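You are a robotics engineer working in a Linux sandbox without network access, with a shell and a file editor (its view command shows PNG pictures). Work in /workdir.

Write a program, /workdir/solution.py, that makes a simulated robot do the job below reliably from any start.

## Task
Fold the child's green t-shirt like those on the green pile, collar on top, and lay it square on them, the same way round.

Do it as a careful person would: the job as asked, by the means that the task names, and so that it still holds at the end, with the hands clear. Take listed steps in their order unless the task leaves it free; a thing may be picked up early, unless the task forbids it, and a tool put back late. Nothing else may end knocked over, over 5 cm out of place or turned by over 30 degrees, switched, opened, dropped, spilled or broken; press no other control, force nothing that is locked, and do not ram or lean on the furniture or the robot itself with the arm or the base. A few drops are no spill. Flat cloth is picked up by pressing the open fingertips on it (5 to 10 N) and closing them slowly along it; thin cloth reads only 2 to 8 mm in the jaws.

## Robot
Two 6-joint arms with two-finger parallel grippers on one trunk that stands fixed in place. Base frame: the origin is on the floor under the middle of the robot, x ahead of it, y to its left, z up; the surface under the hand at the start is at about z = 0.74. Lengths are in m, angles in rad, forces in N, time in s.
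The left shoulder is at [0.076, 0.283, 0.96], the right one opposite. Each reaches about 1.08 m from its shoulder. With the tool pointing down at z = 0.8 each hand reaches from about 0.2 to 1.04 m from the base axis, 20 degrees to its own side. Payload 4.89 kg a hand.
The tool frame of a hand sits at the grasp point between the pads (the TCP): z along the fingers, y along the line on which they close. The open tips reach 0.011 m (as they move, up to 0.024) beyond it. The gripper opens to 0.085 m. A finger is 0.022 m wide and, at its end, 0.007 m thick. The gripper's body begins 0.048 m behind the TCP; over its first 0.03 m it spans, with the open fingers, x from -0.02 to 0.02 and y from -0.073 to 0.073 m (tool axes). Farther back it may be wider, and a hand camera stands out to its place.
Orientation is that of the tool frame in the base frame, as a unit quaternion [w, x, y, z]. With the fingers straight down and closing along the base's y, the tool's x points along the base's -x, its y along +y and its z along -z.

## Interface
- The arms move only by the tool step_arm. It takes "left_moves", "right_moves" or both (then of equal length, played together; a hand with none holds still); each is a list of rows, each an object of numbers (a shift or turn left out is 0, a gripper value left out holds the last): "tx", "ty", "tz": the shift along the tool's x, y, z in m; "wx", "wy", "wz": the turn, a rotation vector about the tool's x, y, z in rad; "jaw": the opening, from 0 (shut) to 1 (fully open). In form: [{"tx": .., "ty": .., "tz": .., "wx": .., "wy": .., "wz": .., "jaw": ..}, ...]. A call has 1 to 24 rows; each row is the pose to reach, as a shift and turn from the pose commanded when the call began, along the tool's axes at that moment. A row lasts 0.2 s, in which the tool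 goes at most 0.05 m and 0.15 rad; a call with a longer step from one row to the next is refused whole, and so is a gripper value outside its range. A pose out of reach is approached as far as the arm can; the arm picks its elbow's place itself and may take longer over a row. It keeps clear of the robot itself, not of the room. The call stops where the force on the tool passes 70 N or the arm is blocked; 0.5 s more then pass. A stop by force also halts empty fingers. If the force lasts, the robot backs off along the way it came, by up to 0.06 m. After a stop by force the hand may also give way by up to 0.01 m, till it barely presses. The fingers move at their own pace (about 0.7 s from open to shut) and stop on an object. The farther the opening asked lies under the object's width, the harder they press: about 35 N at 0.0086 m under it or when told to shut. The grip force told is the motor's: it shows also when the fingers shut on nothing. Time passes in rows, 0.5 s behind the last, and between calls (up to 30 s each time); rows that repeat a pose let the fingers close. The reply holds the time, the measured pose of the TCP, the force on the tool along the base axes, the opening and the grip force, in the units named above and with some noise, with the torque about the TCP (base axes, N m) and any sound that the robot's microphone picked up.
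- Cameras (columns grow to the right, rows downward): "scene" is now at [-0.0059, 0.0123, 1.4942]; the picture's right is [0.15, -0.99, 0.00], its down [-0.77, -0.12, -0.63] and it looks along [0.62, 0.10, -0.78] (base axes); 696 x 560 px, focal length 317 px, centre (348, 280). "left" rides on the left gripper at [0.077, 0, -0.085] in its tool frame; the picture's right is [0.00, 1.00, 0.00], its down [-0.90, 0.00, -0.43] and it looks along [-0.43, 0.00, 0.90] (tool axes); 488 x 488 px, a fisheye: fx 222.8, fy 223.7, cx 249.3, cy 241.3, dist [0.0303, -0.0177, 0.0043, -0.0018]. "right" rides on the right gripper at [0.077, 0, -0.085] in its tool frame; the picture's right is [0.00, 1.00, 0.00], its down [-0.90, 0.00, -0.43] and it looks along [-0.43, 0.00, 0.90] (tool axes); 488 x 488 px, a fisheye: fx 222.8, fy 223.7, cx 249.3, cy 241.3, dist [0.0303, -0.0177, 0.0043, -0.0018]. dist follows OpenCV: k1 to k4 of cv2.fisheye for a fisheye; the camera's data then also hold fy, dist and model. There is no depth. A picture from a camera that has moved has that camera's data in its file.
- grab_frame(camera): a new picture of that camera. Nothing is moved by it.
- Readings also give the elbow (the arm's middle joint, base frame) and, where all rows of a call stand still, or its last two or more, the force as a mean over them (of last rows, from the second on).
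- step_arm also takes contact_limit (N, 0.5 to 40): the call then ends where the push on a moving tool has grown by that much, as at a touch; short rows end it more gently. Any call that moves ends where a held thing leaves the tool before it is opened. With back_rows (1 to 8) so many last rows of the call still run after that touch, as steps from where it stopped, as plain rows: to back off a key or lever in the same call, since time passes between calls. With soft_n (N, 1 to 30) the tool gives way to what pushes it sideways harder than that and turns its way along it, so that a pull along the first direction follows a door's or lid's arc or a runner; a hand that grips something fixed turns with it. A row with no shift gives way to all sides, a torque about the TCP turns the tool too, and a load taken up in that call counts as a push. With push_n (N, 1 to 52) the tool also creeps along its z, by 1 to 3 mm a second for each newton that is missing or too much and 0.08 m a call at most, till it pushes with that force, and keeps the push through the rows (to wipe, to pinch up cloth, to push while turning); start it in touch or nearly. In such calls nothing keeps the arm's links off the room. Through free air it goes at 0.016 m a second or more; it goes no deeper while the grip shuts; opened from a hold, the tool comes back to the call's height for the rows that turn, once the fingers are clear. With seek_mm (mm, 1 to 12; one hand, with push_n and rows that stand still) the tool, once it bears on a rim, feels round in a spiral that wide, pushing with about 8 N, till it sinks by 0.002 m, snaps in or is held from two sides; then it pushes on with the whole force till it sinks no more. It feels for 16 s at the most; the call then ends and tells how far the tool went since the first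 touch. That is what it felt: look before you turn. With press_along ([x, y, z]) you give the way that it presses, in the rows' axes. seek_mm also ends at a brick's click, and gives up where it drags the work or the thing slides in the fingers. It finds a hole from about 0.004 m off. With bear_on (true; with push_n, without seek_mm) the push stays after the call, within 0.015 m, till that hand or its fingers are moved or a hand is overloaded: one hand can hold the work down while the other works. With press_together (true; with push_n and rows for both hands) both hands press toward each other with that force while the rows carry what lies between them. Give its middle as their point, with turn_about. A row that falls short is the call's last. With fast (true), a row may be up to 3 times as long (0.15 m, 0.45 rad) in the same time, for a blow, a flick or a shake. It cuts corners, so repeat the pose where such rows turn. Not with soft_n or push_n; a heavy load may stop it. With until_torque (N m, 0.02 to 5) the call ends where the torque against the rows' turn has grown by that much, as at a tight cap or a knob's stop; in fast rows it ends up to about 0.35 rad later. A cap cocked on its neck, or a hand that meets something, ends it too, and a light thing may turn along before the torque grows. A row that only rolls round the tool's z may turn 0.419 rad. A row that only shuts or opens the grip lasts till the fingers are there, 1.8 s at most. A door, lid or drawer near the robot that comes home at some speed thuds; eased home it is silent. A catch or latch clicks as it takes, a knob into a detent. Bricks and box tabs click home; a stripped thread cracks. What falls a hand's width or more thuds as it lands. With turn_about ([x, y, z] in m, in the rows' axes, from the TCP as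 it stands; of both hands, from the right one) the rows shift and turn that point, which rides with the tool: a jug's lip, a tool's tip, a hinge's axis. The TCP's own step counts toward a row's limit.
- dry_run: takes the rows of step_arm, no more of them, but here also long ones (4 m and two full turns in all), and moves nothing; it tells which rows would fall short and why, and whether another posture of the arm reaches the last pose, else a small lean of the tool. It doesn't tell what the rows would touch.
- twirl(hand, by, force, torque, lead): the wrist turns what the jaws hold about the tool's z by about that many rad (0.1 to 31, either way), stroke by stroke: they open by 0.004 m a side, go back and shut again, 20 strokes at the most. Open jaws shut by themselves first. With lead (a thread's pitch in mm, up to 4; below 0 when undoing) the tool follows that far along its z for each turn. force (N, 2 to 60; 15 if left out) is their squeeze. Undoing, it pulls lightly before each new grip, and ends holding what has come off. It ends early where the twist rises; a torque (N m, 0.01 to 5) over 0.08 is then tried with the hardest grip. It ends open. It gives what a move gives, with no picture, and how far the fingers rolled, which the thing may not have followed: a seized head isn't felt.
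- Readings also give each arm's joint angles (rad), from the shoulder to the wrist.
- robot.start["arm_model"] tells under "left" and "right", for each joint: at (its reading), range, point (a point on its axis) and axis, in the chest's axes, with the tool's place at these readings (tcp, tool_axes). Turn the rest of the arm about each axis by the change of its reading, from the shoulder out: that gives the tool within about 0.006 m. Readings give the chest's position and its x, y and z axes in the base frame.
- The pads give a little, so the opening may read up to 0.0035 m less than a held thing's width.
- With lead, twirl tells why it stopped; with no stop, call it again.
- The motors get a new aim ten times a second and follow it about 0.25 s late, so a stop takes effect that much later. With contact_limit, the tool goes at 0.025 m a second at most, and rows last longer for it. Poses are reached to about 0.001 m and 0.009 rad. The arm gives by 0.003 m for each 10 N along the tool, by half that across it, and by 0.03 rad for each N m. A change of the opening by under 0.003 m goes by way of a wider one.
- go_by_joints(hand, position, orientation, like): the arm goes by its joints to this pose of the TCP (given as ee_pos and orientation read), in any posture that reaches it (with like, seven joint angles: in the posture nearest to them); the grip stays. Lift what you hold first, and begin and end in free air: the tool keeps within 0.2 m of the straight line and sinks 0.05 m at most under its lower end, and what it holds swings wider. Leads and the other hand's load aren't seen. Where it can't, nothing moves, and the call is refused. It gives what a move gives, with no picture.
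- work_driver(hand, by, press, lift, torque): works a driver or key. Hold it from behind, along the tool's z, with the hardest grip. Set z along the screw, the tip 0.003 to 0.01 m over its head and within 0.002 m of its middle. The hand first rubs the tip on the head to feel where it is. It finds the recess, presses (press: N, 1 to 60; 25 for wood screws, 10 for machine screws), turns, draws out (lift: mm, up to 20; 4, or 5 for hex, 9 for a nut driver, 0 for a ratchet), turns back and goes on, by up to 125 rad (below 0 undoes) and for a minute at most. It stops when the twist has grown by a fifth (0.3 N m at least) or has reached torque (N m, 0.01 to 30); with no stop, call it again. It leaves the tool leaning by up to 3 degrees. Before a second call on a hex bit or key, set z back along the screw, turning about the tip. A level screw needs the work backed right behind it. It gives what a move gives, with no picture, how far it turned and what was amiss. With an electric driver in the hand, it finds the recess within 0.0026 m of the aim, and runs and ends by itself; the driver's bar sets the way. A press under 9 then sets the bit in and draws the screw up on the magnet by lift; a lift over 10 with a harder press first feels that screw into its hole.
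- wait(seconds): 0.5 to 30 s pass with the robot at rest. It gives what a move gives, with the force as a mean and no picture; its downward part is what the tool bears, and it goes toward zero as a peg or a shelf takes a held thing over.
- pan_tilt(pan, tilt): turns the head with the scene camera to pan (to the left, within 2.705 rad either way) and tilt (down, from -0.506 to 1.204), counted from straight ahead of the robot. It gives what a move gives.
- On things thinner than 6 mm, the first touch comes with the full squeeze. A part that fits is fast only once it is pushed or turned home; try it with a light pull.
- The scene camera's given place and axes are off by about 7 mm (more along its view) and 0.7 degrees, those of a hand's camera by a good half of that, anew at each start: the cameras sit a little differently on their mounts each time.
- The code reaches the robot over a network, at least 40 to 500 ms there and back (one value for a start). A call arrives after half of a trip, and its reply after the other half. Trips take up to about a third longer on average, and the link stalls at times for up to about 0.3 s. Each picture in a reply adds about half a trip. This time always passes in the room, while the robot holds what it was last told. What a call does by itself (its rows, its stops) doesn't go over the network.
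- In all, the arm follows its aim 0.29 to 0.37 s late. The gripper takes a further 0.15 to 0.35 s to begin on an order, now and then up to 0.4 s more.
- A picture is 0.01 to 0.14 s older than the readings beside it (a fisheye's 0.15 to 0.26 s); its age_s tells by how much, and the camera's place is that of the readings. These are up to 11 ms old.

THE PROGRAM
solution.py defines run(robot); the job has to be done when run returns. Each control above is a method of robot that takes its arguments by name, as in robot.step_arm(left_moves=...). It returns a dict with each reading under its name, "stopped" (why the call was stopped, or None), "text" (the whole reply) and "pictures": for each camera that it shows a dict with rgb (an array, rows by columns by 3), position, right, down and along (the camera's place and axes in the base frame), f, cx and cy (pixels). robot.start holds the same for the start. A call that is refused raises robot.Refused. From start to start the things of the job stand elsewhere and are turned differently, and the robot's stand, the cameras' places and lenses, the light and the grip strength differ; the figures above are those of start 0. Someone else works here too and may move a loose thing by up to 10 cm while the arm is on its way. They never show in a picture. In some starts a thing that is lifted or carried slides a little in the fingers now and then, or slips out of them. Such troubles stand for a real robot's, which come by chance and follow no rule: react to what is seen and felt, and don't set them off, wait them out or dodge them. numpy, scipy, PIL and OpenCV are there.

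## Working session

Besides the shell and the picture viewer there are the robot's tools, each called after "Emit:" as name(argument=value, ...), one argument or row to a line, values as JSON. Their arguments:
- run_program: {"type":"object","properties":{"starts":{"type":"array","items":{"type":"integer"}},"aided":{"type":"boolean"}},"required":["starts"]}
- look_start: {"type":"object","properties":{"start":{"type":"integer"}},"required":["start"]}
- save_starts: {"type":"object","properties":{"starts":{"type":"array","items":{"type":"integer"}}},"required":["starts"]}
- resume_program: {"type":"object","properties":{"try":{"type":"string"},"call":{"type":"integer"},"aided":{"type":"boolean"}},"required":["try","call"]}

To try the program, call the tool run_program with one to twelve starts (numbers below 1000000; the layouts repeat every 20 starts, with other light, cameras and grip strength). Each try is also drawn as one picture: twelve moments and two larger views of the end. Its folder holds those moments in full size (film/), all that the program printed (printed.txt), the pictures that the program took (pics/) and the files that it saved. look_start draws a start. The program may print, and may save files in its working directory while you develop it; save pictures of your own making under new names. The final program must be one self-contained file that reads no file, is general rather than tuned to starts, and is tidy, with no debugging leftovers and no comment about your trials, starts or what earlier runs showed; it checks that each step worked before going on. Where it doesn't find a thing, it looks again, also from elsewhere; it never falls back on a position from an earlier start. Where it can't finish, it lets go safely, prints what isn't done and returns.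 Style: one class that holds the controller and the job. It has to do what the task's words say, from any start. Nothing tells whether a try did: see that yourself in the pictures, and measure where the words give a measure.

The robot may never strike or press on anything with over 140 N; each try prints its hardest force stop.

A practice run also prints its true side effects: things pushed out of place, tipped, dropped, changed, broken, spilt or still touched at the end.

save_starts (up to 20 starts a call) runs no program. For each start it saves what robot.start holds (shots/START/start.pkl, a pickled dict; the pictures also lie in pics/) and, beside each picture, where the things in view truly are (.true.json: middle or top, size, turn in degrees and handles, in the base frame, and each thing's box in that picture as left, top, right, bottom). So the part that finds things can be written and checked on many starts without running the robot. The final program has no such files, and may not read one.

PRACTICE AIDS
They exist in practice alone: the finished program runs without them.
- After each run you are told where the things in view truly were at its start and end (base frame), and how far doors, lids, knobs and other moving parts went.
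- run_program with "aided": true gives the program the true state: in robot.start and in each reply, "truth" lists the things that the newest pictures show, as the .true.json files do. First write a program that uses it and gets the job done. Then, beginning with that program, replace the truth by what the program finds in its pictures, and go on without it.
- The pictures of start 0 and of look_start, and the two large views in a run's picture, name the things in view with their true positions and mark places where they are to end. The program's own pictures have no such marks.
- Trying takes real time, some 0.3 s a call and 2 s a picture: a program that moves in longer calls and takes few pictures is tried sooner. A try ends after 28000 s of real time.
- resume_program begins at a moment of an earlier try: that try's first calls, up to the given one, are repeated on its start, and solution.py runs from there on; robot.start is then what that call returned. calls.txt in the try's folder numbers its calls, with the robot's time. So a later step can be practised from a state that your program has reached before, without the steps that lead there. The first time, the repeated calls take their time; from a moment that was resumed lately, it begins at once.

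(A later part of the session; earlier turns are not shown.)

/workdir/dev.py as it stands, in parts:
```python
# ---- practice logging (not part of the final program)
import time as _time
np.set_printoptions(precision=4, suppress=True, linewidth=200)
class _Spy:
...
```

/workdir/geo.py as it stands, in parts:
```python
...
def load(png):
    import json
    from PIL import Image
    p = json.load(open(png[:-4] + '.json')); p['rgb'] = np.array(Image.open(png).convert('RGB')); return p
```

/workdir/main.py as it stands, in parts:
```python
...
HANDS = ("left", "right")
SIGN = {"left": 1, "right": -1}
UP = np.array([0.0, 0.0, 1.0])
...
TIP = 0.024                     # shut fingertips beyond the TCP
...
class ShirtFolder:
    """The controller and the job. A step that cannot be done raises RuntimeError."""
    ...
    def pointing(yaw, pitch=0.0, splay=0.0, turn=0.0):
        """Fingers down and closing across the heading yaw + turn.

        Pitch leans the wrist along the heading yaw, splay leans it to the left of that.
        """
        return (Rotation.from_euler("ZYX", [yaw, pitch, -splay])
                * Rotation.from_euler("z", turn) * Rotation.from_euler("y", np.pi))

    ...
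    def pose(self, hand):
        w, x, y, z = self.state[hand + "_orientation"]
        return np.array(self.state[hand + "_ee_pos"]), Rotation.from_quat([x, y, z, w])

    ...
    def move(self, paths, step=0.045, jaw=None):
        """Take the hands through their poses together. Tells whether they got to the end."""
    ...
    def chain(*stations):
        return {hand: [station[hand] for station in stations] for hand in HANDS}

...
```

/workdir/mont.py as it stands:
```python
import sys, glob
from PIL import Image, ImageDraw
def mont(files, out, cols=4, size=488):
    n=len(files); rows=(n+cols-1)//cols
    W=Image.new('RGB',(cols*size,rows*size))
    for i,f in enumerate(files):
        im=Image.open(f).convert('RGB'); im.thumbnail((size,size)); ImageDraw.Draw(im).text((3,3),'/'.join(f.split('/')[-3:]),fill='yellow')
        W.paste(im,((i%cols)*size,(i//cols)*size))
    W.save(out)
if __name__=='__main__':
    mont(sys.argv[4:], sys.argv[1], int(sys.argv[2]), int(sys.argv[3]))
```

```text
3  0.0493 -0.0592] {1, -1} pile [ 0.3914 -0.399   0.038 ] [0.2185 0.185 ] 0.7759070560035991
>> stack []
   #34 step t=56.8 real=407  | l [0.534 0.1   0.769] Fz0.6 w0.0427 g0 | r [ 0.526 -0.026  0.77 ] Fz-0.2 w0.0428 g0 
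   #35 step t=58.5 real=421  | l [0.535 0.1   0.766] Fz7.6 w0.0433 g1 | r [ 0.526 -0.026  0.766] Fz7.3 w0.0434 g1 
   #36 pic left
      truth green t-shirt [0.547, 0.035, 0.747] [[0.32, 0.064, 0.741], [0.321, 0.026, 0.742], [0.664, 0.055, 0.748], [0.669, 0.053, 0.741]] [0.745, 0.027, 0.748] 0.768
   #37 pic right
<< shirt_still_there -> True
   #38 step t=66.7 real=548  | l [0.535 0.1   0.768] Fz8.4 w0.0075 g9 | r [ 0.526 -0.026  0.768] Fz7.4 w0.0080 g10 
<< pinch -> True
   #39 step t=69.7 real=584  | l [0.534 0.097 1.046] Fz-0.5 w0.0067 g8 | r [ 0.528 -0.028  1.045] Fz-0.3 w0.0075 g10 
   #40 dry left hand would fall short: row 1 (row 1: joint 3 at its end (1 is at the shoulder); short by 0.02 m and 0.0 r
   #41 dry every row is in reach
   #42 dry every row is in reach
   #43 step t=73.9 real=622  | l [ 0.477 -0.33   1.047] Fz0.0 w0.0067 g8 | r [ 0.486 -0.457  1.047] Fz-0.4 w0.0075 g9 
   #44 pic left
      truth green t-shirt [0.491, -0.394, 0.931] [[0.473, -0.361, 0.825], [0.486, -0.437, 0.827], [0.504, -0.368, 0.878], [0.476, -0.392, 0.856]] [0.513, -0.393, 0.823] 1.041
   #45 pic right
      truth green t-shirt [0.49, -0.394, 0.931] [[0.471, -0.361, 0.825], [0.483, -0.437, 0.827], [0.501, -0.368, 0.878], [0.474, -0.393, 0.857]] [0.508, -0.393, 0.822] 1.041
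<< fit -> [ 0.396  -0.404   0.0001]
<< pile_moved -> False
   #46 step t=79.1 real=694  | l [ 0.303 -0.342  0.82 ] Fz2.7 w0.0063 g7 | r [ 0.307 -0.465  0.819] Fz2.0 w0.0075 g9 
   #47 step t=80.9 real=720  | l [ 0.303 -0.342  0.821] Fz-0.7 w0.0257 g0 | r [ 0.307 -0.465  0.822] Fz0.7 w0.0252 g0 
   #48 step t=82.7 real=733  | l [ 0.324 -0.342  0.918] Fz-0.7 w0.0257 g0 | r [ 0.329 -0.464  0.92 ] Fz0.2 w0.0257 g0 
<< stack -> True shirt [ 0.3123  0.0493 -0.0592] {1, -1} pile [ 0.3914 -0.399   0.038 ] [0.2185 0.185 ] 0.7759070560035991
   #49 step t=86.0 real=735  | l [0.503 0.101 1.05 ] Fz-0.5 w0.0257 g0 | r [ 0.338 -0.463  0.967] Fz-0.7 w0.0257 g0 
   #50 dry every row is in reach
   #51 step t=89.6 real=740  | l [0.503 0.101 1.05 ] Fz0.8 w0.0257 g0 | r [ 0.469 -0.398  1.034] Fz-0.3 w0.0849 g0 
   #52 pic right
      truth green t-shirt [0.383, -0.399, 0.794] [[0.462, -0.358, 0.789], [0.456, -0.44, 0.795], [0.442, -0.37, 0.796], [0.444, -0.395, 0.786]] [0.498, -0.397, 0.783] 0.816

start 104: the program ran to its end; ended at 97 s after 55 calls; force stops 0; side effects: none; picture: runs/014_start104/film.png
truly, at the start (base frame, m): green t-shirt middle [0.613, -0.026, 0.742], its own corners (two of the hem, then the upper outer ends) [[0.374, 0.129, 0.742], [0.39, -0.204, 0.742], [0.739, -0.273, 0.743], [0.716, 0.231, 0.743]], the middle of its top edge [0.816, -0.017, 0.742], 100% lying open; folded green t-shirt middle [0.45, -0.45, 0.771], turned -89.0 degrees; folded green t-shirt middle [0.46, -0.445, 0.75], turned -91.0 degrees
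truly, at the end (base frame, m): green t-shirt middle [0.444, -0.448, 0.795], its own corners (two of the hem, then the upper outer ends) [[0.55, -0.422, 0.784], [0.554, -0.499, 0.785], [0.478, -0.409, 0.797], [0.498, -0.451, 0.786]], the middle of its top edge [0.534, -0.45, 0.801], 26% lying open; folded green t-shirt middle [0.45, -0.449, 0.771], turned -89.0 degrees; folded green t-shirt middle [0.46, -0.445, 0.75], turned -91.0 degrees
5, -0.054, 0.742], [0.725, 0.006, 0.747], [0.731, -0.006, 0.741]] [0.807, -0.011, 0.742] 0.765
   #37 pic right
<< shirt_still_there -> True
   #38 step t=71.9 real=593  | l [0.619 0.038 0.768] Fz6.8 w0.0070 g12 | r [ 0.626 -0.074  0.769] Fz7.0 w0.0075 g13 
<< pinch -> True
   #39 step t=74.9 real=633  | l [0.615 0.036 1.065] Fz0.2 w0.0069 g10 | r [ 0.619 -0.075  1.066] Fz-0.6 w0.0071 g10 
   #40 dry left hand would fall short: row 1 (row 1: joint 3 at its end (1 is at the shoulder); short by 0.146 m and 0.01
   #41 dry left hand would fall short: row 1 (row 1: joint 3 at its end (1 is at the shoulder); short by 0.093 m and 0.05
   #42 dry left hand would fall short: row 1 (row 1: joint 3 at its end (1 is at the shoulder); short by 0.049 m and 0.05
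   #43 dry left hand would fall short: row 1 (row 1: joint 3 at its end (1 is at the shoulder); short by 0.016 m and 0.01
   #44 dry every row is in reach
   #45 dry every row is in reach
   #46 step t=80.2 real=690  | l [ 0.526 -0.39   1.06 ] Fz-0.1 w0.0069 g9 | r [ 0.525 -0.505  1.058] Fz-0.3 w0.0068 g9 
   #47 pic left
      truth green t-shirt [0.552, -0.445, 0.955] [[0.551, -0.418, 0.821], [0.554, -0.485, 0.812], [0.567, -0.405, 0.932], [0.547, -0.456, 0.893]] [0.577, -0.449, 0.878] 1.058
   #48 pic right
      truth green t-shirt [0.552, -0.445, 0.955] [[0.549, -0.418, 0.821], [0.553, -0.485, 0.812], [0.566, -0.405, 0.932], [0.546, -0.456, 0.893]] [0.577, -0.449, 0.878] 1.058
<< fit -> [ 0.4467 -0.4469  0.0165]
<< pile_moved -> False
   #49 step t=86.1 real=771  | l [ 0.365 -0.39   0.82 ] Fz1.7 w0.0069 g10 | r [ 0.363 -0.505  0.824] Fz0.1 w0.0068 g8 
   #50 step t=87.3 real=785  | l [ 0.365 -0.39   0.822] Fz-0.7 w0.0264 g0 | r [ 0.362 -0.505  0.826] Fz0.0 w0.0257 g0 
   #51 step t=89.2 real=795  | l [ 0.363 -0.391  0.924] Fz1.0 w0.0264 g0 | r [ 0.361 -0.504  0.929] Fz0.4 w0.0257 g0 
<< stack -> True shirt [ 0.3824 -0.0309  0.0498] {1, -1} pile [ 0.45   -0.448  -0.0001] [0.206 0.174] 0.779341373223476
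   #52 step t=92.8 real=797  | l [0.503 0.102 1.051] Fz0.4 w0.0264 g0 | r [ 0.363 -0.504  0.976] Fz-0.7 w0.0257 g0 
   #53 dry every row is in reach
   #54 step t=96.6 real=802  | l [0.504 0.102 1.05 ] Fz0.3 w0.0264 g0 | r [ 0.528 -0.448  1.036] Fz0.5 w0.0854 g0 
   #55 pic right
      truth green t-shirt [0.444, -0.448, 0.795] [[0.55, -0.422, 0.784], [0.554, -0.499, 0.785], [0.478, -0.409, 0.797], [0.498, -0.451, 0.786]] [0.534, -0.45, 0.801] 0.817
      truth folded green t-shirt [0.45, -0.449, 0.771] -89.0

start 106: the program ran to its end; ended at 90 s after 52 calls; force stops 0; side effects: none; picture: runs/014_start106/film.png
truly, at the start (base frame, m): green t-shirt middle [0.508, 0.068, 0.742], its own corners (two of the hem, then the upper outer ends) [[0.255, 0.199, 0.742], [0.305, -0.131, 0.742], [0.651, -0.163, 0.741], [0.585, 0.334, 0.742]], the middle of its top edge [0.709, 0.097, 0.742], 100% lying open; folded green t-shirt middle [0.4, -0.4, 0.771], turned -89.0 degrees; folded green t-shirt middle [0.41, -0.396, 0.75], turned -91.0 degrees
truly, at the end (base frame, m): green t-shirt middle [0.382, -0.398, 0.796], its own corners (two of the hem, then the upper outer ends) [[0.483, -0.347, 0.79], [0.445, -0.483, 0.805], [0.434, -0.362, 0.801], [0.421, -0.397, 0.786]], the middle of its top edge [0.49, -0.395, 0.783], 27% lying open; folded green t-shirt middle [0.4, -0.4, 0.771], turned -89.0 degrees; folded green t-shirt middle [0.41, -0.396, 0.75], turned -91.0 degrees
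 -> True shirt [0.2744 0.0346 0.1436] {1, -1} pile [ 0.3941 -0.4004  0.034 ] [0.2164 0.1833] 0.7723969612720946
>> stack []
   #34 step t=56.8 real=419  | l [0.497 0.128 0.769] Fz0.6 w0.0430 g0 | r [0.509 0.007 0.769] Fz0.9 w0.0425 g0 
   #35 step t=58.5 real=433  | l [0.497 0.127 0.766] Fz6.9 w0.0436 g1 | r [0.51  0.008 0.766] Fz5.5 w0.0425 g0 
   #36 pic left
      truth green t-shirt [0.508, 0.073, 0.747] [[0.281, 0.055, 0.742], [0.284, 0.016, 0.742], [0.614, 0.104, 0.75], [0.623, 0.128, 0.741]] [0.705, 0.098, 0.742] 0.768
   #37 pic right
<< shirt_still_there -> True
   #38 step t=66.5 real=567  | l [0.498 0.127 0.768] Fz7.5 w0.0084 g10 | r [0.511 0.007 0.768] Fz6.5 w0.0084 g6 
<< pinch -> True
   #39 step t=69.4 real=604  | l [0.495 0.128 1.055] Fz-0.1 w0.0074 g7 | r [0.512 0.005 1.052] Fz-0.3 w0.0076 g5 
   #40 dry left hand would fall short: row 1 (row 1: joint 3 at its end (1 is at the shoulder); short by 0.031 m and 0.0 
   #41 dry every row is in reach
   #42 dry every row is in reach
   #43 step t=73.8 real=646  | l [ 0.483 -0.336  1.056] Fz-0.6 w0.0074 g7 | r [ 0.487 -0.459  1.056] Fz-0.5 w0.0076 g5 
   #44 pic left
      truth green t-shirt [0.493, -0.394, 0.944] [[0.484, -0.35, 0.821], [0.483, -0.469, 0.816], [0.507, -0.363, 0.903], [0.48, -0.399, 0.891]] [0.542, -0.393, 0.853] 1.051
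   #45 pic right
      truth green t-shirt [0.493, -0.393, 0.945] [[0.483, -0.349, 0.822], [0.482, -0.467, 0.816], [0.507, -0.362, 0.903], [0.481, -0.398, 0.891]] [0.541, -0.392, 0.853] 1.052
<< fit -> [ 0.3939 -0.3973  0.0465]
<< pile_moved -> False
   #46 step t=79.3 real=726  | l [ 0.307 -0.343  0.818] Fz5.5 w0.0074 g9 | r [ 0.311 -0.465  0.816] Fz5.6 w0.0076 g4 
   #47 step t=81.1 real=754  | l [ 0.306 -0.343  0.818] Fz1.8 w0.0258 g0 | r [ 0.31  -0.463  0.818] Fz2.2 w0.0256 g0 
   #48 step t=82.8 real=766  | l [ 0.321 -0.34   0.914] Fz-0.2 w0.0258 g0 | r [ 0.328 -0.465  0.914] Fz0.2 w0.0256 g0 
<< stack -> True shirt [0.2744 0.0346 0.1436] {1, -1} pile [ 0.3941 -0.4004  0.034 ] [0.2164 0.1833] 0.7723969612720946
   #49 step t=86.1 real=769  | l [0.503 0.1   1.054] Fz0.0 w0.0258 g0 | r [ 0.339 -0.463  0.962] Fz-0.3 w0.0256 g0 
   #50 dry every row is in reach
   #51 step t=89.7 real=773  | l [0.503 0.1   1.053] Fz1.3 w0.0258 g0 | r [ 0.472 -0.402  1.036] Fz-0.3 w0.0853 g0 
   #52 pic right
      truth green t-shirt [0.382, -0.398, 0.796] [[0.483, -0.347, 0.79], [0.445, -0.483, 0.805], [0.434, -0.362, 0.801], [0.421, -0.397, 0.786]] [0.49, -0.395, 0.783] 0.821

start 107: the program ran to its end; ended at 100 s after 53 calls; force stops 0; side effects: none; picture: runs/014_start107/film.png
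truly, at the start (base frame, m): green t-shirt middle [0.609, 0.144, 0.742], its own corners (two of the hem, then the upper outer ends) [[0.398, 0.336, 0.742], [0.36, 0.005, 0.742], [0.694, -0.119, 0.743], [0.752, 0.382, 0.743]], the middle of its top edge [0.811, 0.121, 0.742], 100% lying open; folded green t-shirt middle [0.45, -0.3, 0.771], turned -89.0 degrees; short divider middle [0.57, 0.698, 0.761], turned 0.0 degrees; folded green t-shirt middle [0.46, -0.296, 0.75], turned -91.0 degrees; divider holder middle [0.57, 0.72, 0.747], turned 0.0 degrees; long divider middle [0.57, 0.745, 0.761], turned 0.0 degrees
truly, at the end (base frame, m): green t-shirt middle [0.439, -0.299, 0.798], its own corners (two of the hem, then the upper outer ends) [[0.544, -0.256, 0.783], [0.523, -0.365, 0.787], [0.481, -0.303, 0.798], [0.476, -0.302, 0.786]], the middle of its top edge [0.537, -0.298, 0.792], 25% lying open; folded green t-shirt middle [0.45, -0.3, 0.771], turned -89.0 degrees; folded green t-shirt middle [0.46, -0.296, 0.75], turned -91.0 degrees
< fit -> [ 0.3761  0.1757 -0.1141]
<< misfit -> 0.0
   #35 pic right
<< fit -> [ 0.4483 -0.298   0.0293]
<< survey -> True shirt [ 0.3761  0.1757 -0.1141] {1, -1} pile [ 0.4483 -0.298   0.0293] [0.21   0.1781] 0.7733614510951228
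>> stack []
   #36 step t=63.3 real=408  | l [0.615 0.209 0.77 ] Fz0.5 w0.0423 g0 | r [0.603 0.091 0.771] Fz0.3 w0.0422 g0 
   #37 step t=65.1 real=425  | l [0.615 0.209 0.766] Fz6.8 w0.0428 g1 | r [0.603 0.091 0.766] Fz6.3 w0.0427 g1 
   #38 pic left
      truth green t-shirt [0.61, 0.152, 0.748] [[0.381, 0.192, 0.742], [0.382, 0.142, 0.743], [0.717, 0.13, 0.753], [0.733, 0.196, 0.741]] [0.805, 0.128, 0.746] 0.768
   #39 pic right
<< shirt_still_there -> True
   #40 step t=75.6 real=577  | l [0.616 0.209 0.769] Fz6.6 w0.0081 g13 | r [0.604 0.091 0.769] Fz8.2 w0.0083 g9 
<< pinch -> True
   #41 step t=78.6 real=613  | l [0.616 0.207 1.057] Fz-0.3 w0.0081 g12 | r [0.602 0.089 1.057] Fz-0.9 w0.0077 g6 
   #42 dry every row is in reach
   #43 dry every row is in reach
   #44 step t=83.0 real=656  | l [ 0.538 -0.235  1.061] Fz-0.5 w0.0081 g12 | r [ 0.545 -0.355  1.059] Fz0.0 w0.0072 g6 
   #45 pic left
      truth green t-shirt [0.544, -0.293, 0.946] [[0.531, -0.257, 0.821], [0.539, -0.349, 0.816], [0.547, -0.296, 0.92], [0.523, -0.305, 0.896]] [0.574, -0.291, 0.854] 1.054
   #46 pic right
      truth green t-shirt [0.544, -0.293, 0.947] [[0.53, -0.258, 0.821], [0.538, -0.348, 0.816], [0.547, -0.296, 0.92], [0.522, -0.305, 0.896]] [0.574, -0.29, 0.854] 1.054
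<< fit -> [ 0.4443 -0.2955  0.0384]
<< pile_moved -> False
   #47 step t=89.0 real=739  | l [ 0.358 -0.243  0.818] Fz2.8 w0.0081 g12 | r [ 0.361 -0.36   0.816] Fz4.0 w0.0077 g7 
   #48 step t=90.8 real=760  | l [ 0.358 -0.244  0.819] Fz0.1 w0.0252 g0 | r [ 0.36  -0.36   0.818] Fz0.6 w0.0253 g0 
   #49 step t=92.6 real=769  | l [ 0.358 -0.242  0.918] Fz0.4 w0.0252 g0 | r [ 0.359 -0.36   0.919] Fz-0.4 w0.0253 g0 
<< stack -> True shirt [ 0.3761  0.1757 -0.1141] {1, -1} pile [ 0.4483 -0.298   0.0293] [0.21   0.1781] 0.7733614510951228
   #50 step t=96.0 real=771  | l [0.5   0.1   1.051] Fz0.8 w0.0252 g0 | r [ 0.36  -0.36   0.968] Fz-0.9 w0.0253 g0 
   #51 dry every row is in reach
   #52 step t=99.8 real=775  | l [0.5   0.1   1.051] Fz-0.5 w0.0252 g0 | r [ 0.526 -0.298  1.036] Fz-0.1 w0.0848 g0 
   #53 pic right
      truth green t-shirt [0.439, -0.299, 0.798] [[0.544, -0.256, 0.783], [0.523, -0.365, 0.787], [0.481, -0.303, 0.798], [0.476, -0.302, 0.786]] [0.537, -0.298, 0.792] 0.827

start 108: the program ran to its end; ended at 92 s after 53 calls; force stops 0; side effects: none; picture: runs/014_start108/film.png
truly, at the start (base frame, m): green t-shirt middle [0.53, 0.006, 0.742], its own corners (two of the hem, then the upper outer ends) [[0.303, 0.178, 0.742], [0.295, -0.155, 0.742], [0.639, -0.249, 0.743], [0.651, 0.255, 0.743]], the middle of its top edge [0.733, 0.001, 0.742], 100% lying open; folded green t-shirt middle [0.45, -0.4, 0.771], turned -89.0 degrees; folded green t-shirt middle [0.46, -0.396, 0.75], turned -91.0 degrees
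truly, at the end (base frame, m): green t-shirt middle [0.437, -0.4, 0.797], its own corners (two of the hem, then the upper outer ends) [[0.521, -0.344, 0.792], [0.533, -0.448, 0.798], [0.484, -0.368, 0.809], [0.483, -0.41, 0.786]], the middle of its top edge [0.541, -0.396, 0.791], 27% lying open; folded green t-shirt middle [0.45, -0.4, 0.771], turned -89.0 degrees; folded green t-shirt middle [0.46, -0.396, 0.75], turned -91.0 degrees
4 real=415  | l [0.525 0.068 0.769] Fz0.1 w0.0429 g0 | r [ 0.519 -0.057  0.768] Fz0.2 w0.0432 g0 
   #35 step t=59.1 real=432  | l [0.525 0.068 0.766] Fz7.1 w0.0431 g0 | r [ 0.52  -0.056  0.766] Fz6.0 w0.0436 g1 
   #36 pic left
      truth green t-shirt [0.533, 0.005, 0.747] [[0.301, 0.033, 0.742], [0.305, -0.022, 0.741], [0.651, 0.037, 0.745], [0.641, -0.005, 0.741]] [0.729, 0.003, 0.742] 0.764
   #37 pic right
<< shirt_still_there -> True
   #38 step t=67.3 real=547  | l [0.527 0.067 0.768] Fz6.7 w0.0078 g11 | r [ 0.521 -0.057  0.768] Fz7.1 w0.0074 g18 
<< pinch -> True
   #39 step t=70.3 real=587  | l [0.522 0.067 1.047] Fz-0.1 w0.0077 g10 | r [ 0.522 -0.057  1.047] Fz0.3 w0.0071 g18 
   #40 dry left hand would fall short: row 1 (row 1: joint 3 at its end (1 is at the shoulder); short by 0.058 m and 0.0 
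   #41 dry left hand would fall short: row 1 (row 1: joint 3 at its end (1 is at the shoulder); short by 0.01 m and 0.0 r
   #42 dry every row is in reach
   #43 dry every row is in reach
   #44 step t=74.7 real=628  | l [ 0.526 -0.338  1.044] Fz0.5 w0.0073 g9 | r [ 0.529 -0.459  1.046] Fz0.4 w0.0071 g17 
   #45 pic left
      truth green t-shirt [0.542, -0.397, 0.934] [[0.526, -0.344, 0.804], [0.557, -0.446, 0.825], [0.558, -0.364, 0.895], [0.529, -0.415, 0.878]] [0.566, -0.398, 0.836] 1.041
   #46 pic right
      truth green t-shirt [0.543, -0.397, 0.934] [[0.525, -0.344, 0.804], [0.558, -0.446, 0.825], [0.559, -0.364, 0.895], [0.53, -0.414, 0.878]] [0.567, -0.398, 0.836] 1.041
<< fit -> [ 0.448  -0.3979  0.0001]
<< pile_moved -> False
   #47 step t=80.4 real=710  | l [ 0.353 -0.34   0.817] Fz3.8 w0.0073 g9 | r [ 0.353 -0.462  0.817] Fz3.7 w0.0071 g17 
   #48 step t=82.1 real=735  | l [ 0.353 -0.34   0.817] Fz0.4 w0.0258 g0 | r [ 0.353 -0.462  0.817] Fz0.2 w0.0249 g0 
   #49 step t=83.9 real=749  | l [ 0.353 -0.339  0.916] Fz0.2 w0.0258 g0 | r [ 0.352 -0.462  0.916] Fz-0.3 w0.0249 g0 
<< stack -> True shirt [ 0.2995  0.0133 -0.0373] {1, -1} pile [ 0.4434 -0.3994  0.0191] [0.2154 0.1831] 0.7724775739690127
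   #50 step t=87.3 real=751  | l [0.5   0.097 1.05 ] Fz0.5 w0.0258 g0 | r [ 0.352 -0.462  0.966] Fz-0.2 w0.0249 g0 
   #51 dry every row is in reach
   #52 step t=91.2 real=756  | l [0.5   0.097 1.05 ] Fz0.7 w0.0258 g0 | r [ 0.522 -0.4    1.037] Fz0.6 w0.0853 g0 
   #53 pic right
      truth green t-shirt [0.437, -0.4, 0.797] [[0.521, -0.344, 0.792], [0.533, -0.448, 0.798], [0.484, -0.368, 0.809], [0.483, -0.41, 0.786]] [0.541, -0.396, 0.791] 0.822

start 111: the program ran to its end; ended at 92 s after 52 calls; force stops 0; side effects: none; picture: runs/014_start111/film.png
truly, at the start (base frame, m): green t-shirt middle [0.473, 0.063, 0.742], its own corners (two of the hem, then the upper outer ends) [[0.279, 0.272, 0.742], [0.213, -0.054, 0.742], [0.535, -0.207, 0.743], [0.636, 0.287, 0.743]], the middle of its top edge [0.672, 0.022, 0.742], 100% lying open; folded green t-shirt middle [0.35, -0.4, 0.771], turned -89.0 degrees; folded green t-shirt middle [0.36, -0.396, 0.75], turned -91.0 degrees; short divider middle [0.47, 0.598, 0.761], turned 0.0 degrees
truly, at the end (base frame, m): green t-shirt middle [0.331, -0.405, 0.796], its own corners (two of the hem, then the upper outer ends) [[0.425, -0.353, 0.793], [0.419, -0.46, 0.789], [0.381, -0.382, 0.804], [0.377, -0.413, 0.786]], the middle of its top edge [0.437, -0.42, 0.783], 27% lying open; folded green t-shirt middle [0.349, -0.4, 0.771], turned -89.0 degrees; folded green t-shirt middle [0.36, -0.396, 0.75], turned -91.0 degrees
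0.034 ] [0.2162 0.1824] 0.771290125115921
>> stack []
   #34 step t=60.5 real=385  | l [0.478 0.128 0.769] Fz-0.3 w0.0428 g0 | r [0.458 0.005 0.768] Fz1.4 w0.0425 g0 
   #35 step t=62.3 real=399  | l [0.479 0.127 0.766] Fz6.8 w0.0432 g1 | r [0.458 0.005 0.766] Fz6.9 w0.0429 g0 
   #36 pic left
      truth green t-shirt [0.475, 0.067, 0.748] [[0.252, 0.129, 0.742], [0.247, 0.091, 0.742], [0.585, 0.036, 0.754], [0.598, 0.092, 0.741]] [0.668, 0.026, 0.742] 0.769
   #37 pic right
<< shirt_still_there -> True
   #38 step t=66.9 real=471  | l [0.479 0.127 0.769] Fz7.2 w0.0064 g16 | r [0.46  0.005 0.769] Fz7.8 w0.0069 g16 
<< pinch -> True
   #39 step t=70.5 real=541  | l [0.48  0.126 1.046] Fz1.0 w0.0058 g26 | r [0.458 0.006 1.046] Fz-0.4 w0.0053 g26 
   #40 dry left hand would fall short: row 1 (row 1: joint 3 at its end (1 is at the shoulder); short by 0.007 m and 0.0 
   #41 dry every row is in reach
   #42 dry every row is in reach
   #43 step t=75.1 real=604  | l [ 0.437 -0.341  1.045] Fz0.2 w0.0054 g26 | r [ 0.439 -0.464  1.045] Fz-0.2 w0.0053 g26 
   #44 pic left
      truth green t-shirt [0.447, -0.399, 0.931] [[0.437, -0.359, 0.809], [0.434, -0.446, 0.811], [0.46, -0.383, 0.892], [0.426, -0.408, 0.863]] [0.473, -0.416, 0.83] 1.039
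   #45 pic right
      truth green t-shirt [0.447, -0.399, 0.931] [[0.437, -0.358, 0.809], [0.434, -0.446, 0.811], [0.46, -0.383, 0.892], [0.426, -0.408, 0.863]] [0.473, -0.416, 0.83] 1.039
<< fit -> [ 0.3523 -0.3976  0.0434]
<< pile_moved -> False
   #46 step t=80.6 real=743  | l [ 0.264 -0.348  0.815] Fz7.5 w0.0046 g26 | r [ 0.273 -0.47   0.814] Fz11.4 w0.0053 g26 
   #47 step t=82.4 real=763  | l [ 0.264 -0.348  0.815] Fz2.2 w0.0263 g0 | r [ 0.272 -0.47   0.814] Fz3.6 w0.0266 g0 
   #48 step t=84.2 real=772  | l [ 0.312 -0.347  0.901] Fz-0.2 w0.0254 g0 | r [ 0.318 -0.469  0.901] Fz-0.1 w0.0251 g0 
<< stack -> True shirt [ 0.2491  0.1116 -0.203 ] {1, -1} pile [ 0.348  -0.4058  0.034 ] [0.2162 0.1824] 0.771290125115921
   #49 step t=87.8 real=774  | l [0.502 0.1   1.051] Fz-0.1 w0.0254 g0 | r [ 0.341 -0.467  0.946] Fz-0.6 w0.0251 g0 
   #50 dry every row is in reach
   #51 step t=91.5 real=778  | l [0.502 0.1   1.051] Fz0.8 w0.0254 g0 | r [ 0.425 -0.404  1.035] Fz-0.1 w0.0852 g0 
   #52 pic right
      truth green t-shirt [0.331, -0.405, 0.796] [[0.425, -0.353, 0.793], [0.419, -0.46, 0.789], [0.381, -0.382, 0.804], [0.377, -0.413, 0.786]] [0.437, -0.42, 0.783] 0.822
      truth folded green t-shirt [0.349, -0.4, 0.771] -89.0

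start 112: the program ran to its end; ended at 105 s after 53 calls; force stops 0; side effects: none; picture: runs/014_start112/film.png
truly, at the start (base frame, m): green t-shirt middle [0.458, 0.01, 0.742], its own corners (two of the hem, then the upper outer ends) [[0.219, 0.166, 0.742], [0.235, -0.167, 0.742], [0.585, -0.236, 0.743], [0.561, 0.268, 0.743]], the middle of its top edge [0.661, 0.02, 0.742], 100% lying open; folded green t-shirt middle [0.35, -0.45, 0.771], turned -89.0 degrees; folded green t-shirt middle [0.36, -0.446, 0.75], turned -91.0 degrees
truly, at the end (base frame, m): green t-shirt middle [0.331, -0.449, 0.797], its own corners (two of the hem, then the upper outer ends) [[0.432, -0.403, 0.794], [0.399, -0.559, 0.776], [0.371, -0.431, 0.809], [0.379, -0.447, 0.795]], the middle of its top edge [0.433, -0.45, 0.795], 27% lying open; folded green t-shirt middle [0.35, -0.45, 0.771], turned -89.0 degrees; folded green t-shirt middle [0.36, -0.445, 0.75], turned -91.0 degrees
.0 real=466  | l [0.456 0.064 0.768] Fz0.1 w0.0423 g0 | r [ 0.46  -0.058  0.773] Fz0.6 w0.0425 g0 
   #35 step t=66.9 real=488  | l [0.456 0.064 0.766] Fz8.3 w0.0423 g0 | r [ 0.46  -0.058  0.766] Fz7.1 w0.0425 g1 
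   #36 pic left
      truth green t-shirt [0.458, 0.006, 0.747] [[0.228, 0.019, 0.742], [0.228, -0.039, 0.742], [0.568, 0.037, 0.744], [0.58, 0.002, 0.741]] [0.655, 0.021, 0.742] 0.77
   #37 pic right
<< shirt_still_there -> True
   #38 step t=77.2 real=656  | l [0.457 0.064 0.768] Fz8.2 w0.0077 g8 | r [ 0.462 -0.058  0.769] Fz7.4 w0.0084 g8 
<< pinch -> True
   #39 step t=80.4 real=695  | l [0.457 0.068 1.052] Fz-0.4 w0.0072 g6 | r [ 0.458 -0.057  1.052] Fz-0.4 w0.0076 g4 
   #40 dry left hand would fall short: row 1 (row 1: joint 3 at its end (1 is at the shoulder); short by 0.051 m and 0.0 
   #41 dry left hand would fall short: row 1 (row 1: joint 3 at its end (1 is at the shoulder); short by 0.017 m and 0.0 
   #42 dry every row is in reach
   #43 dry every row is in reach
   #44 step t=86.0 real=747  | l [ 0.429 -0.386  1.052] Fz0.0 w0.0069 g5 | r [ 0.432 -0.513  1.053] Fz0.1 w0.0052 g36 
   #45 pic left
      truth green t-shirt [0.447, -0.447, 0.94] [[0.434, -0.401, 0.807], [0.429, -0.527, 0.805], [0.466, -0.435, 0.909], [0.433, -0.447, 0.886]] [0.471, -0.453, 0.849] 1.045
   #46 pic right
      truth green t-shirt [0.447, -0.447, 0.94] [[0.433, -0.401, 0.807], [0.429, -0.529, 0.805], [0.466, -0.435, 0.909], [0.433, -0.447, 0.886]] [0.472, -0.453, 0.849] 1.045
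<< fit -> [ 0.3485 -0.4492  0.0296]
<< pile_moved -> False
   #47 step t=92.5 real=834  | l [ 0.263 -0.39   0.817] Fz6.0 w0.0046 g37 | r [ 0.265 -0.514  0.817] Fz3.5 w0.0046 g36 
   #48 step t=94.3 real=851  | l [ 0.263 -0.391  0.818] Fz1.3 w0.0251 g0 | r [ 0.266 -0.514  0.818] Fz2.8 w0.0255 g0 
   #49 step t=96.3 real=860  | l [ 0.313 -0.389  0.904] Fz-0.1 w0.0251 g0 | r [ 0.315 -0.512  0.905] Fz0.3 w0.0255 g0 
<< stack -> True shirt [ 0.2307 -0.0056  0.0392] {1, -1} pile [ 0.3446 -0.4504  0.0293] [0.2182 0.1845] 0.7758848771583594
   #50 step t=100.0 real=862  | l [0.497 0.096 1.053] Fz-0.8 w0.0251 g0 | r [ 0.341 -0.51   0.949] Fz-0.4 w0.0255 g0 
   #51 dry every row is in reach
   #52 step t=104.1 real=866  | l [0.497 0.096 1.053] Fz0.2 w0.0251 g0 | r [ 0.421 -0.451  1.037] Fz-0.3 w0.0848 g0 
   #53 pic right
      truth green t-shirt [0.331, -0.449, 0.797] [[0.432, -0.403, 0.794], [0.399, -0.559, 0.776], [0.371, -0.431, 0.809], [0.379, -0.447, 0.795]] [0.433, -0.45, 0.795] 0.82

start 117: the program ran to its end; ended at 102 s after 58 calls; force stops 0; side effects: none; picture: runs/014_start117/film.png
truly, at the start (base frame, m): green t-shirt middle [0.641, 0.063, 0.742], its own corners (two of the hem, then the upper outer ends) [[0.447, 0.271, 0.742], [0.381, -0.055, 0.742], [0.704, -0.207, 0.743], [0.803, 0.288, 0.743]], the middle of its top edge [0.84, 0.023, 0.742], 100% lying open; folded green t-shirt middle [0.5, -0.4, 0.771], turned -89.0 degrees; folded green t-shirt middle [0.51, -0.396, 0.75], turned -91.0 degrees; short divider middle [0.62, 0.598, 0.761], turned 0.0 degrees; divider holder middle [0.62, 0.62, 0.747], turned 0.0 degrees; long divider middle [0.62, 0.645, 0.761], turned 0.0 degrees
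truly, at the end (base frame, m): green t-shirt middle [0.493, -0.405, 0.795], its own corners (two of the hem, then the upper outer ends) [[0.598, -0.34, 0.792], [0.601, -0.445, 0.794], [0.543, -0.37, 0.796], [0.537, -0.41, 0.786]], the middle of its top edge [0.594, -0.417, 0.796], 27% lying open; folded green t-shirt middle [0.5, -0.4, 0.771], turned -89.0 degrees; folded green t-shirt middle [0.51, -0.396, 0.75], turned -91.0 degrees
 real=458  | l [0.652 0.143 0.766] Fz6.7 w0.0434 g1 | r [0.633 0.025 0.766] Fz6.9 w0.0423 g1 
   #40 pic left
      truth green t-shirt [0.645, 0.075, 0.749] [[0.427, 0.149, 0.742], [0.417, 0.102, 0.741], [0.765, 0.063, 0.745], [0.737, 0.019, 0.741]] [0.835, 0.039, 0.742] 0.774
   #41 pic right
<< shirt_still_there -> True
   #42 step t=75.6 real=596  | l [0.654 0.142 0.768] Fz6.9 w0.0066 g22 | r [0.635 0.025 0.769] Fz7.0 w0.0073 g24 
<< pinch -> True
   #43 step t=78.7 real=634  | l [0.653 0.145 1.051] Fz-0.7 w0.0066 g22 | r [0.631 0.022 1.05 ] Fz-0.9 w0.0073 g24 
   #44 dry left hand would fall short: row 1 (row 1: joint 3 at its end (1 is at the shoulder); short by 0.115 m and 0.05
   #45 dry left hand would fall short: row 1 (row 1: joint 3 at its end (1 is at the shoulder); short by 0.056 m and 0.03
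   #46 dry left hand would fall short: row 1 (row 1: joint 3 at its end (1 is at the shoulder); short by 0.012 m and 0.01
   #47 dry every row is in reach
   #48 dry every row is in reach
   #49 step t=84.4 real=687  | l [ 0.585 -0.339  1.05 ] Fz0.3 w0.0060 g21 | r [ 0.586 -0.458  1.051] Fz-0.4 w0.0066 g22 
   #50 pic left
      truth green t-shirt [0.607, -0.407, 0.943] [[0.607, -0.355, 0.818], [0.604, -0.449, 0.82], [0.621, -0.379, 0.897], [0.593, -0.416, 0.892]] [0.636, -0.426, 0.851] 1.045
   #51 pic right
      truth green t-shirt [0.607, -0.407, 0.943] [[0.608, -0.355, 0.819], [0.603, -0.449, 0.82], [0.621, -0.378, 0.897], [0.592, -0.415, 0.893]] [0.634, -0.426, 0.851] 1.045
<< fit -> [ 0.5007 -0.3941  0.0613]
<< pile_moved -> False
   #52 step t=90.4 real=770  | l [ 0.406 -0.338  0.819] Fz1.4 w0.0054 g40 | r [ 0.411 -0.461  0.817] Fz4.7 w0.0066 g23 
   #53 step t=92.2 real=791  | l [ 0.406 -0.338  0.82 ] Fz0.9 w0.0251 g0 | r [ 0.411 -0.462  0.82 ] Fz-0.2 w0.0258 g0 
   #54 step t=93.9 real=799  | l [ 0.407 -0.34   0.918] Fz0.2 w0.0251 g0 | r [ 0.414 -0.461  0.919] Fz0.1 w0.0258 g0 
<< stack -> True shirt [ 0.4215  0.1262 -0.1911] {1, -1} pile [ 0.502  -0.3997  0.0297] [0.2148 0.182 ] 0.7755984179793977
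   #55 step t=97.3 real=801  | l [0.502 0.101 1.055] Fz0.4 w0.0251 g0 | r [ 0.411 -0.462  0.97 ] Fz-0.4 w0.0258 g0 
   #56 dry every row is in reach
   #57 step t=101.2 real=806  | l [0.502 0.101 1.055] Fz-0.1 w0.0251 g0 | r [ 0.58  -0.4    1.035] Fz0.0 w0.0854 g0 
   #58 pic right
      truth green t-shirt [0.493, -0.405, 0.795] [[0.598, -0.34, 0.792], [0.601, -0.445, 0.794], [0.543, -0.37, 0.796], [0.537, -0.41, 0.786]] [0.594, -0.417, 0.796] 0.818

start 118: the program ran to its end; ended at 88 s after 59 calls; force stops 0; side effects: none; picture: runs/014_start118/film.png
truly, at the start (base frame, m): green t-shirt middle [0.5, -0.074, 0.742], its own corners (two of the hem, then the upper outer ends) [[0.272, 0.096, 0.742], [0.266, -0.237, 0.742], [0.61, -0.328, 0.743], [0.619, 0.176, 0.743]], the middle of its top edge [0.703, -0.078, 0.742], 100% lying open; folded green t-shirt middle [0.4, -0.5, 0.771], turned -89.0 degrees; folded green t-shirt middle [0.41, -0.496, 0.75], turned -91.0 degrees
truly, at the end (base frame, m): green t-shirt middle [0.382, -0.488, 0.799], its own corners (two of the hem, then the upper outer ends) [[0.473, -0.398, 0.746], [0.459, -0.549, 0.786], [0.439, -0.482, 0.802], [0.421, -0.487, 0.791]], the middle of its top edge [0.473, -0.48, 0.783], 25% lying open; folded green t-shirt middle [0.4, -0.499, 0.771], turned -89.0 degrees; folded green t-shirt middle [0.41, -0.496, 0.75], turned -91.0 degrees
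hort by 0.132 m and 0.01
   #41 dry left hand would fall short: row 1 (row 1: joint 3 at its end (1 is at the shoulder); short by 0.095 m and 0.07
   #42 dry left hand would fall short: row 1 (row 1: joint 3 at its end (1 is at the shoulder); short by 0.066 m and 0.07
   #43 dry left hand would fall short: row 1 (row 1: joint 3 at its end (1 is at the shoulder); short by 0.044 m and 0.05
   #44 dry left hand would fall short: row 1 (row 1: joint 3 at its end (1 is at the shoulder); short by 0.017 m and 0.03
   #45 dry left hand would fall short: row 1 (row 1: joint 3 at its end (1 is at the shoulder); short by 0.092 m and 0.03
   #46 dry left hand would fall short: row 1 (row 1: joint 3 at its end (1 is at the shoulder); short by 0.053 m and 0.03
   #47 dry left hand would fall short: row 1 (row 1: joint 3 at its end (1 is at the shoulder); short by 0.019 m and 0.01
   #48 dry every row is in reach
   #49 dry every row is in reach
   #50 step t=72.1 real=667  | l [ 0.478 -0.433  1.049] Fz0.0 w0.0060 g13 | r [ 0.48  -0.554  1.051] Fz-0.4 w0.0043 g35 
   #51 pic left
      truth green t-shirt [0.497, -0.49, 0.939] [[0.493, -0.418, 0.797], [0.491, -0.533, 0.811], [0.514, -0.481, 0.893], [0.482, -0.486, 0.883]] [0.529, -0.486, 0.851] 1.045
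   #52 pic right
      truth green t-shirt [0.496, -0.49, 0.939] [[0.491, -0.417, 0.797], [0.488, -0.534, 0.811], [0.513, -0.481, 0.892], [0.48, -0.486, 0.883]] [0.526, -0.486, 0.85] 1.045
<< fit -> [ 0.396  -0.502   0.0001]
<< pile_moved -> False
   #53 step t=77.7 real=771  | l [ 0.308 -0.437  0.816] Fz13.2 w0.0045 g35 | r [ 0.311 -0.564  0.813] Fz18.7 w0.0042 g34 
   #54 step t=79.4 real=792  | l [ 0.309 -0.436  0.815] Fz4.1 w0.0267 g0 | r [ 0.312 -0.563  0.812] Fz4.3 w0.0269 g0 
   #55 step t=81.1 real=800  | l [ 0.326 -0.423  0.909] Fz0.7 w0.0257 g0 | r [ 0.331 -0.562  0.912] Fz0.7 w0.0251 g0 
<< stack -> True shirt [ 0.2765 -0.0674 -0.017 ] {1, -1} pile [ 0.397  -0.4988  0.0328] [0.2136 0.1802] 0.7692709398052626
   #56 step t=84.6 real=802  | l [0.5   0.101 1.048] Fz0.9 w0.0257 g0 | r [ 0.339 -0.561  0.959] Fz0.5 w0.0251 g0 
   #57 dry every row is in reach
   #58 step t=88.2 real=806  | l [0.5   0.101 1.048] Fz0.8 w0.0257 g0 | r [ 0.473 -0.499  1.036] Fz-0.4 w0.0852 g0 
   #59 pic right
      truth green t-shirt [0.382, -0.488, 0.799] [[0.473, -0.398, 0.746], [0.459, -0.549, 0.786], [0.439, -0.482, 0.802], [0.421, -0.487, 0.791]] [0.473, -0.48, 0.783] 0.831
      truth folded green t-shirt [0.4, -0.499, 0.771] -89.0
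```

```bash
cd /workdir && cat > fin.py <<'E'
# usage: fin.py out runprefix [index from the end]  - last right-hand picture of each try, laid flat around the true pile
import sys, glob, re, json, geo, cv2, numpy as np
from PIL import Image
out = sys.argv[1]; ims = []
dirs = [d for p in sys.argv[2].split(',') for d in sorted(glob.glob(f'runs/{p}*'))]
for d in dirs:
    n = int(d.split('start')[1]) % 20
    t = json.load(open(f'shots/{n}/pics/000_scene.true.json')); t = t if isinstance(t, list) else t['things']
    c = [x['centre'] for x in t if x['name'].startswith('folded') and x['centre'][2] > 0.76][0]
    f = sorted(glob.glob(d + '/pics/*_right.png'))[-int(sys.argv[3]) if len(sys.argv) > 3 else -1]
    r = 0.0008; h = 0.16
    im = geo.top(geo.load(f), 0.795, c[0] - h, c[0] + h, c[1] - h, c[1] + h, r).copy()[:400, :400]
    im = (255 * (im / 255.) ** 0.75).astype('u1')
    cv2.rectangle(im, (int((h - 0.0945) / r), int((h - 0.1145) / r)), (int((h + 0.0945) / r), int((h + 0.1145) / r)), (0, 0, 255), 1)
    cv2.putText(im, d[5:], (4, 14), 0, 0.5, (255, 255, 255)); ims.append(im)
while len(ims) % 4: ims.append(np.zeros_like(ims[0]))
Image.fromarray(np.vstack([np.hstack(ims[i:i + 4]) for i in range(0, len(ims), 4)])).save(out)
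E
python3 fin.py /tmp/a.png 014
```

```text
(no output)
```

View /tmp/a.png

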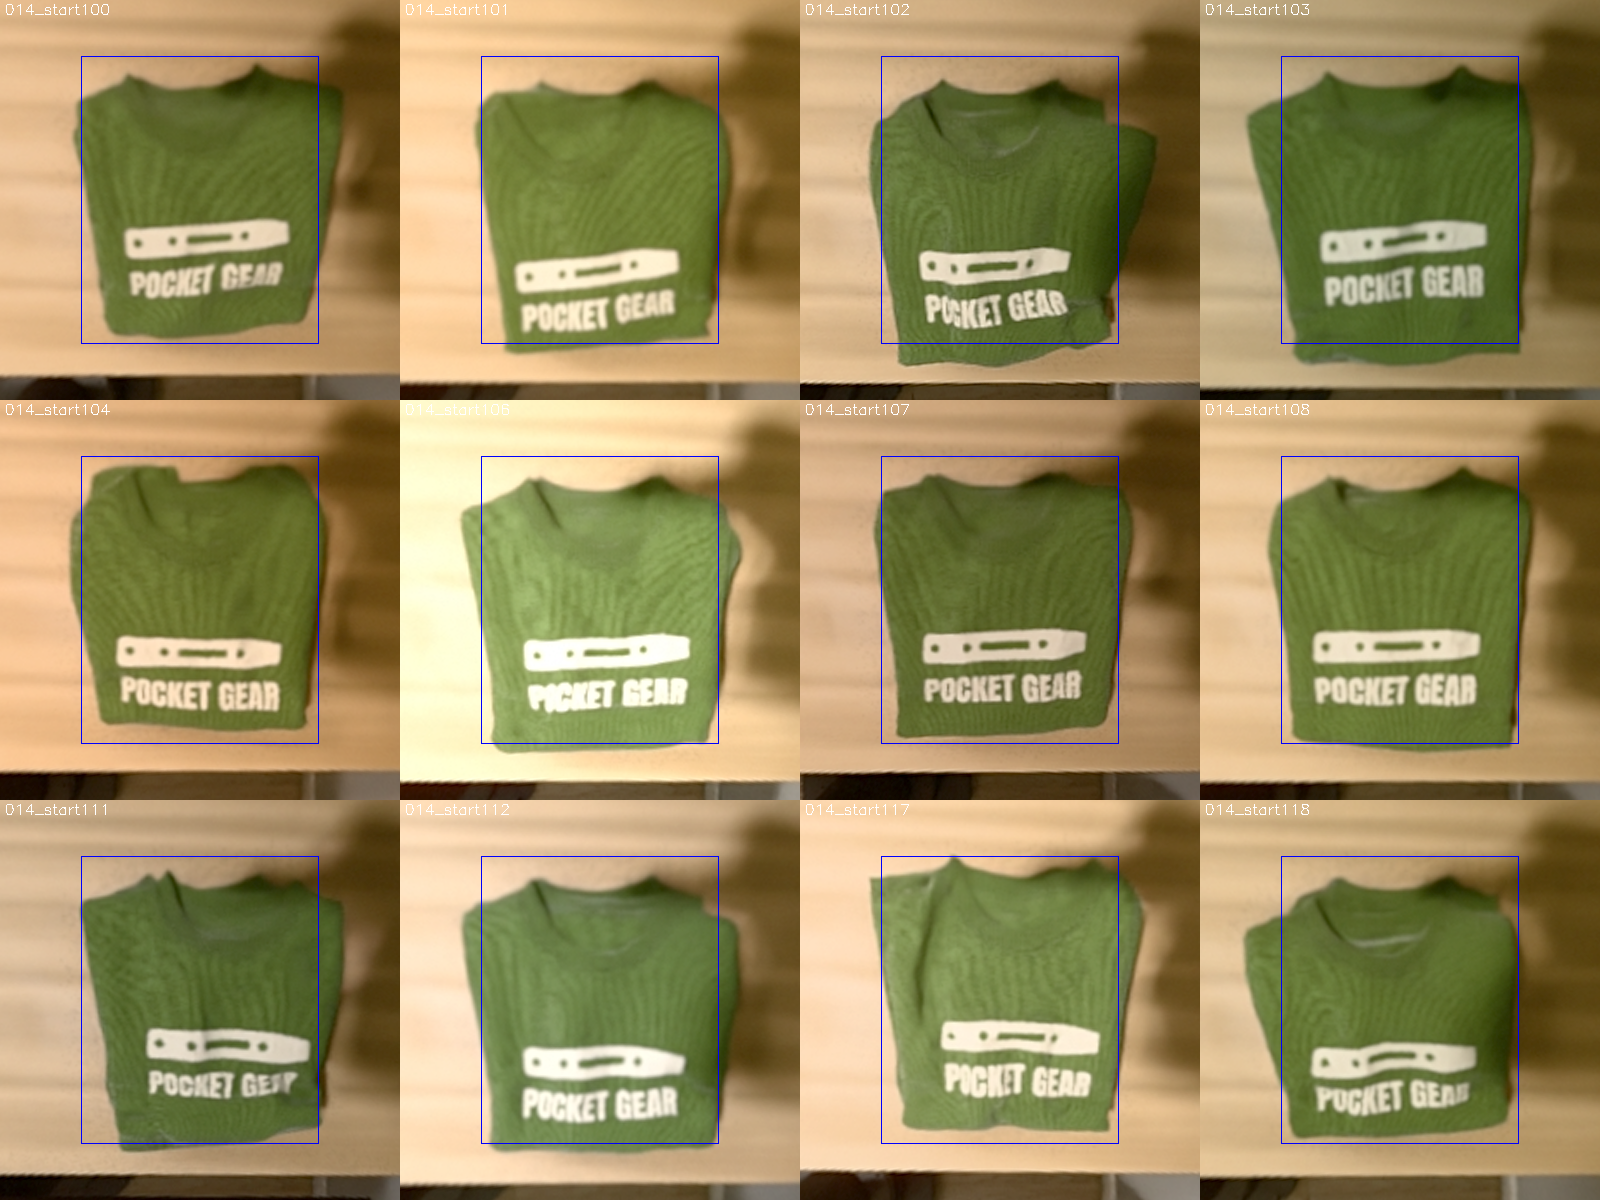

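```bash
cd /workdir && cat > e9.py <<'E'


def run(robot):
    f = ShirtFolder(robot)
    def st(x, y, z, v, sl, sr):
        o = {}
        for hand, s in (("left", sl), ("right", -sr)):
            r = f.pointing(0, 0, s, -SIGN[hand] * np.pi / 2)
            o[hand] = (np.array([x, y + SIGN[hand] * v, z]) - TIP * r.apply(UP), r)
        return o
    for x, y in ((0.55, 0.0), (0.45, -0.3)):
      for sl, sr in ((0, 0), (0.1, 0.1), (0.15, 0.15), (0.2, 0.2), (0.25, 0.25), (0.3, 0), (0.3, 0.15), (0.2, 0.1)):
        f.move(f.chain(st(x, y, 0.9, 0.07, sl, sr)), jaw=0.6)
        f.move(f.chain(st(x, y, 0.9, 0.015, sl, sr)), step=0.004)
        g = [f.pose(h)[0] + TIP * f.pose(h)[1].apply(UP) for h in HANDS]
        print(x, y, sl, sr, "half gap %.4f" % ((g[0][1] - g[1][1]) / 2), f.state["stopped"], flush=True)
E
cat main.py e9.py > solution.py
python3 - <<'E'
s=open('/workdir/dev.py').read()
s=s.replace('''import time as _time
''','''import time as _time, builtins as _b
_log = open("log.txt", "w")
def print(*a, **k):
    k.pop("flush", None); _b.print(*a, file=_log, flush=True, **k)
    if a and str(a[0]).startswith(("Not", "VAR", "The ")): _b.print(*a)
''')
open('/workdir/dev.py','w').write(s)
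E
```

```text
(no output)
```

Emit:
run_program(
  starts=[5],
  aided=true,
)

```text
start 5: the program ran to its end; ended at 79 s after 32 calls; force stops 0; side effects: none; picture: runs/015_start5/film.png
truly, at the start (base frame, m): green t-shirt middle [0.587, 0.008, 0.742], its own corners (two of the hem, then the upper outer ends) [[0.347, 0.163, 0.742], [0.364, -0.17, 0.742], [0.714, -0.238, 0.743], [0.689, 0.266, 0.743]], the middle of its top edge [0.79, 0.019, 0.742], 100% lying open; folded green t-shirt middle [0.5, -0.45, 0.771], turned -89.0 degrees; folded green t-shirt middle [0.51, -0.446, 0.75], turned -91.0 degrees; short divider middle [0.62, 0.548, 0.761], turned 0.0 degrees; divider holder middle [0.62, 0.57, 0.747], turned 0.0 degrees
truly, at the end (base frame, m): green t-shirt middle [0.587, 0.008, 0.742], its own corners (two of the hem, then the upper outer ends) [[0.347, 0.163, 0.742], [0.364, -0.17, 0.742], [0.714, -0.238, 0.743], [0.689, 0.266, 0.743]], the middle of its top edge [0.79, 0.019, 0.742], 100% lying open; folded green t-shirt middle [0.5, -0.45, 0.771], turned -89.0 degrees; folded green t-shirt middle [0.51, -0.446, 0.75], turned -91.0 degrees
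0.55 0.0 0 0 half gap 0.0462 None
0.55 0.0 0.1 0.1 half gap 0.0295 stopped in row 14 (left hand): the arm was blocked (hand on the other arm); the commanded pose is now the measured one
0.55 0.0 0.15 0.15 half gap 0.0229 None
0.55 0.0 0.2 0.2 half gap 0.0205 None
0.55 0.0 0.25 0.25 half gap 0.0180 None
0.55 0.0 0.3 0 half gap 0.0224 None
0.55 0.0 0.3 0.15 half gap 0.0203 None
0.55 0.0 0.2 0.1 half gap 0.0237 None
0.45 -0.3 0 0 half gap 0.0353 None
0.45 -0.3 0.1 0.1 half gap 0.0366 None
0.45 -0.3 0.15 0.15 half gap 0.0232 None
0.45 -0.3 0.2 0.2 half gap 0.0191 None
0.45 -0.3 0.25 0.25 half gap 0.0176 None
0.45 -0.3 0.3 0 half gap 0.0233 None
0.45 -0.3 0.3 0.15 half gap 0.0200 None
0.45 -0.3 0.2 0.1 half gap 0.0231 None
```

```bash
cd /workdir && python3 mont.py /tmp/a.png 4 400 runs/014_start112/pics/04[67]_*.png $(ls runs/014_start112/pics/*_left.png | tail -1) $(ls runs/014_start112/pics/*_right.png | tail -2 | head -1) runs/014_start107/film/0[89]* runs/014_start118/film/0[89]*; ls runs/014_start107/film
```

```text
00_0s.png
01_5s.png
02_16s.png
03_22s.png
04_28s.png
05_46s.png
06_53s.png
07_63s.png
08_76s.png
09_83s.png
10_96s.png
11_100s.png
```

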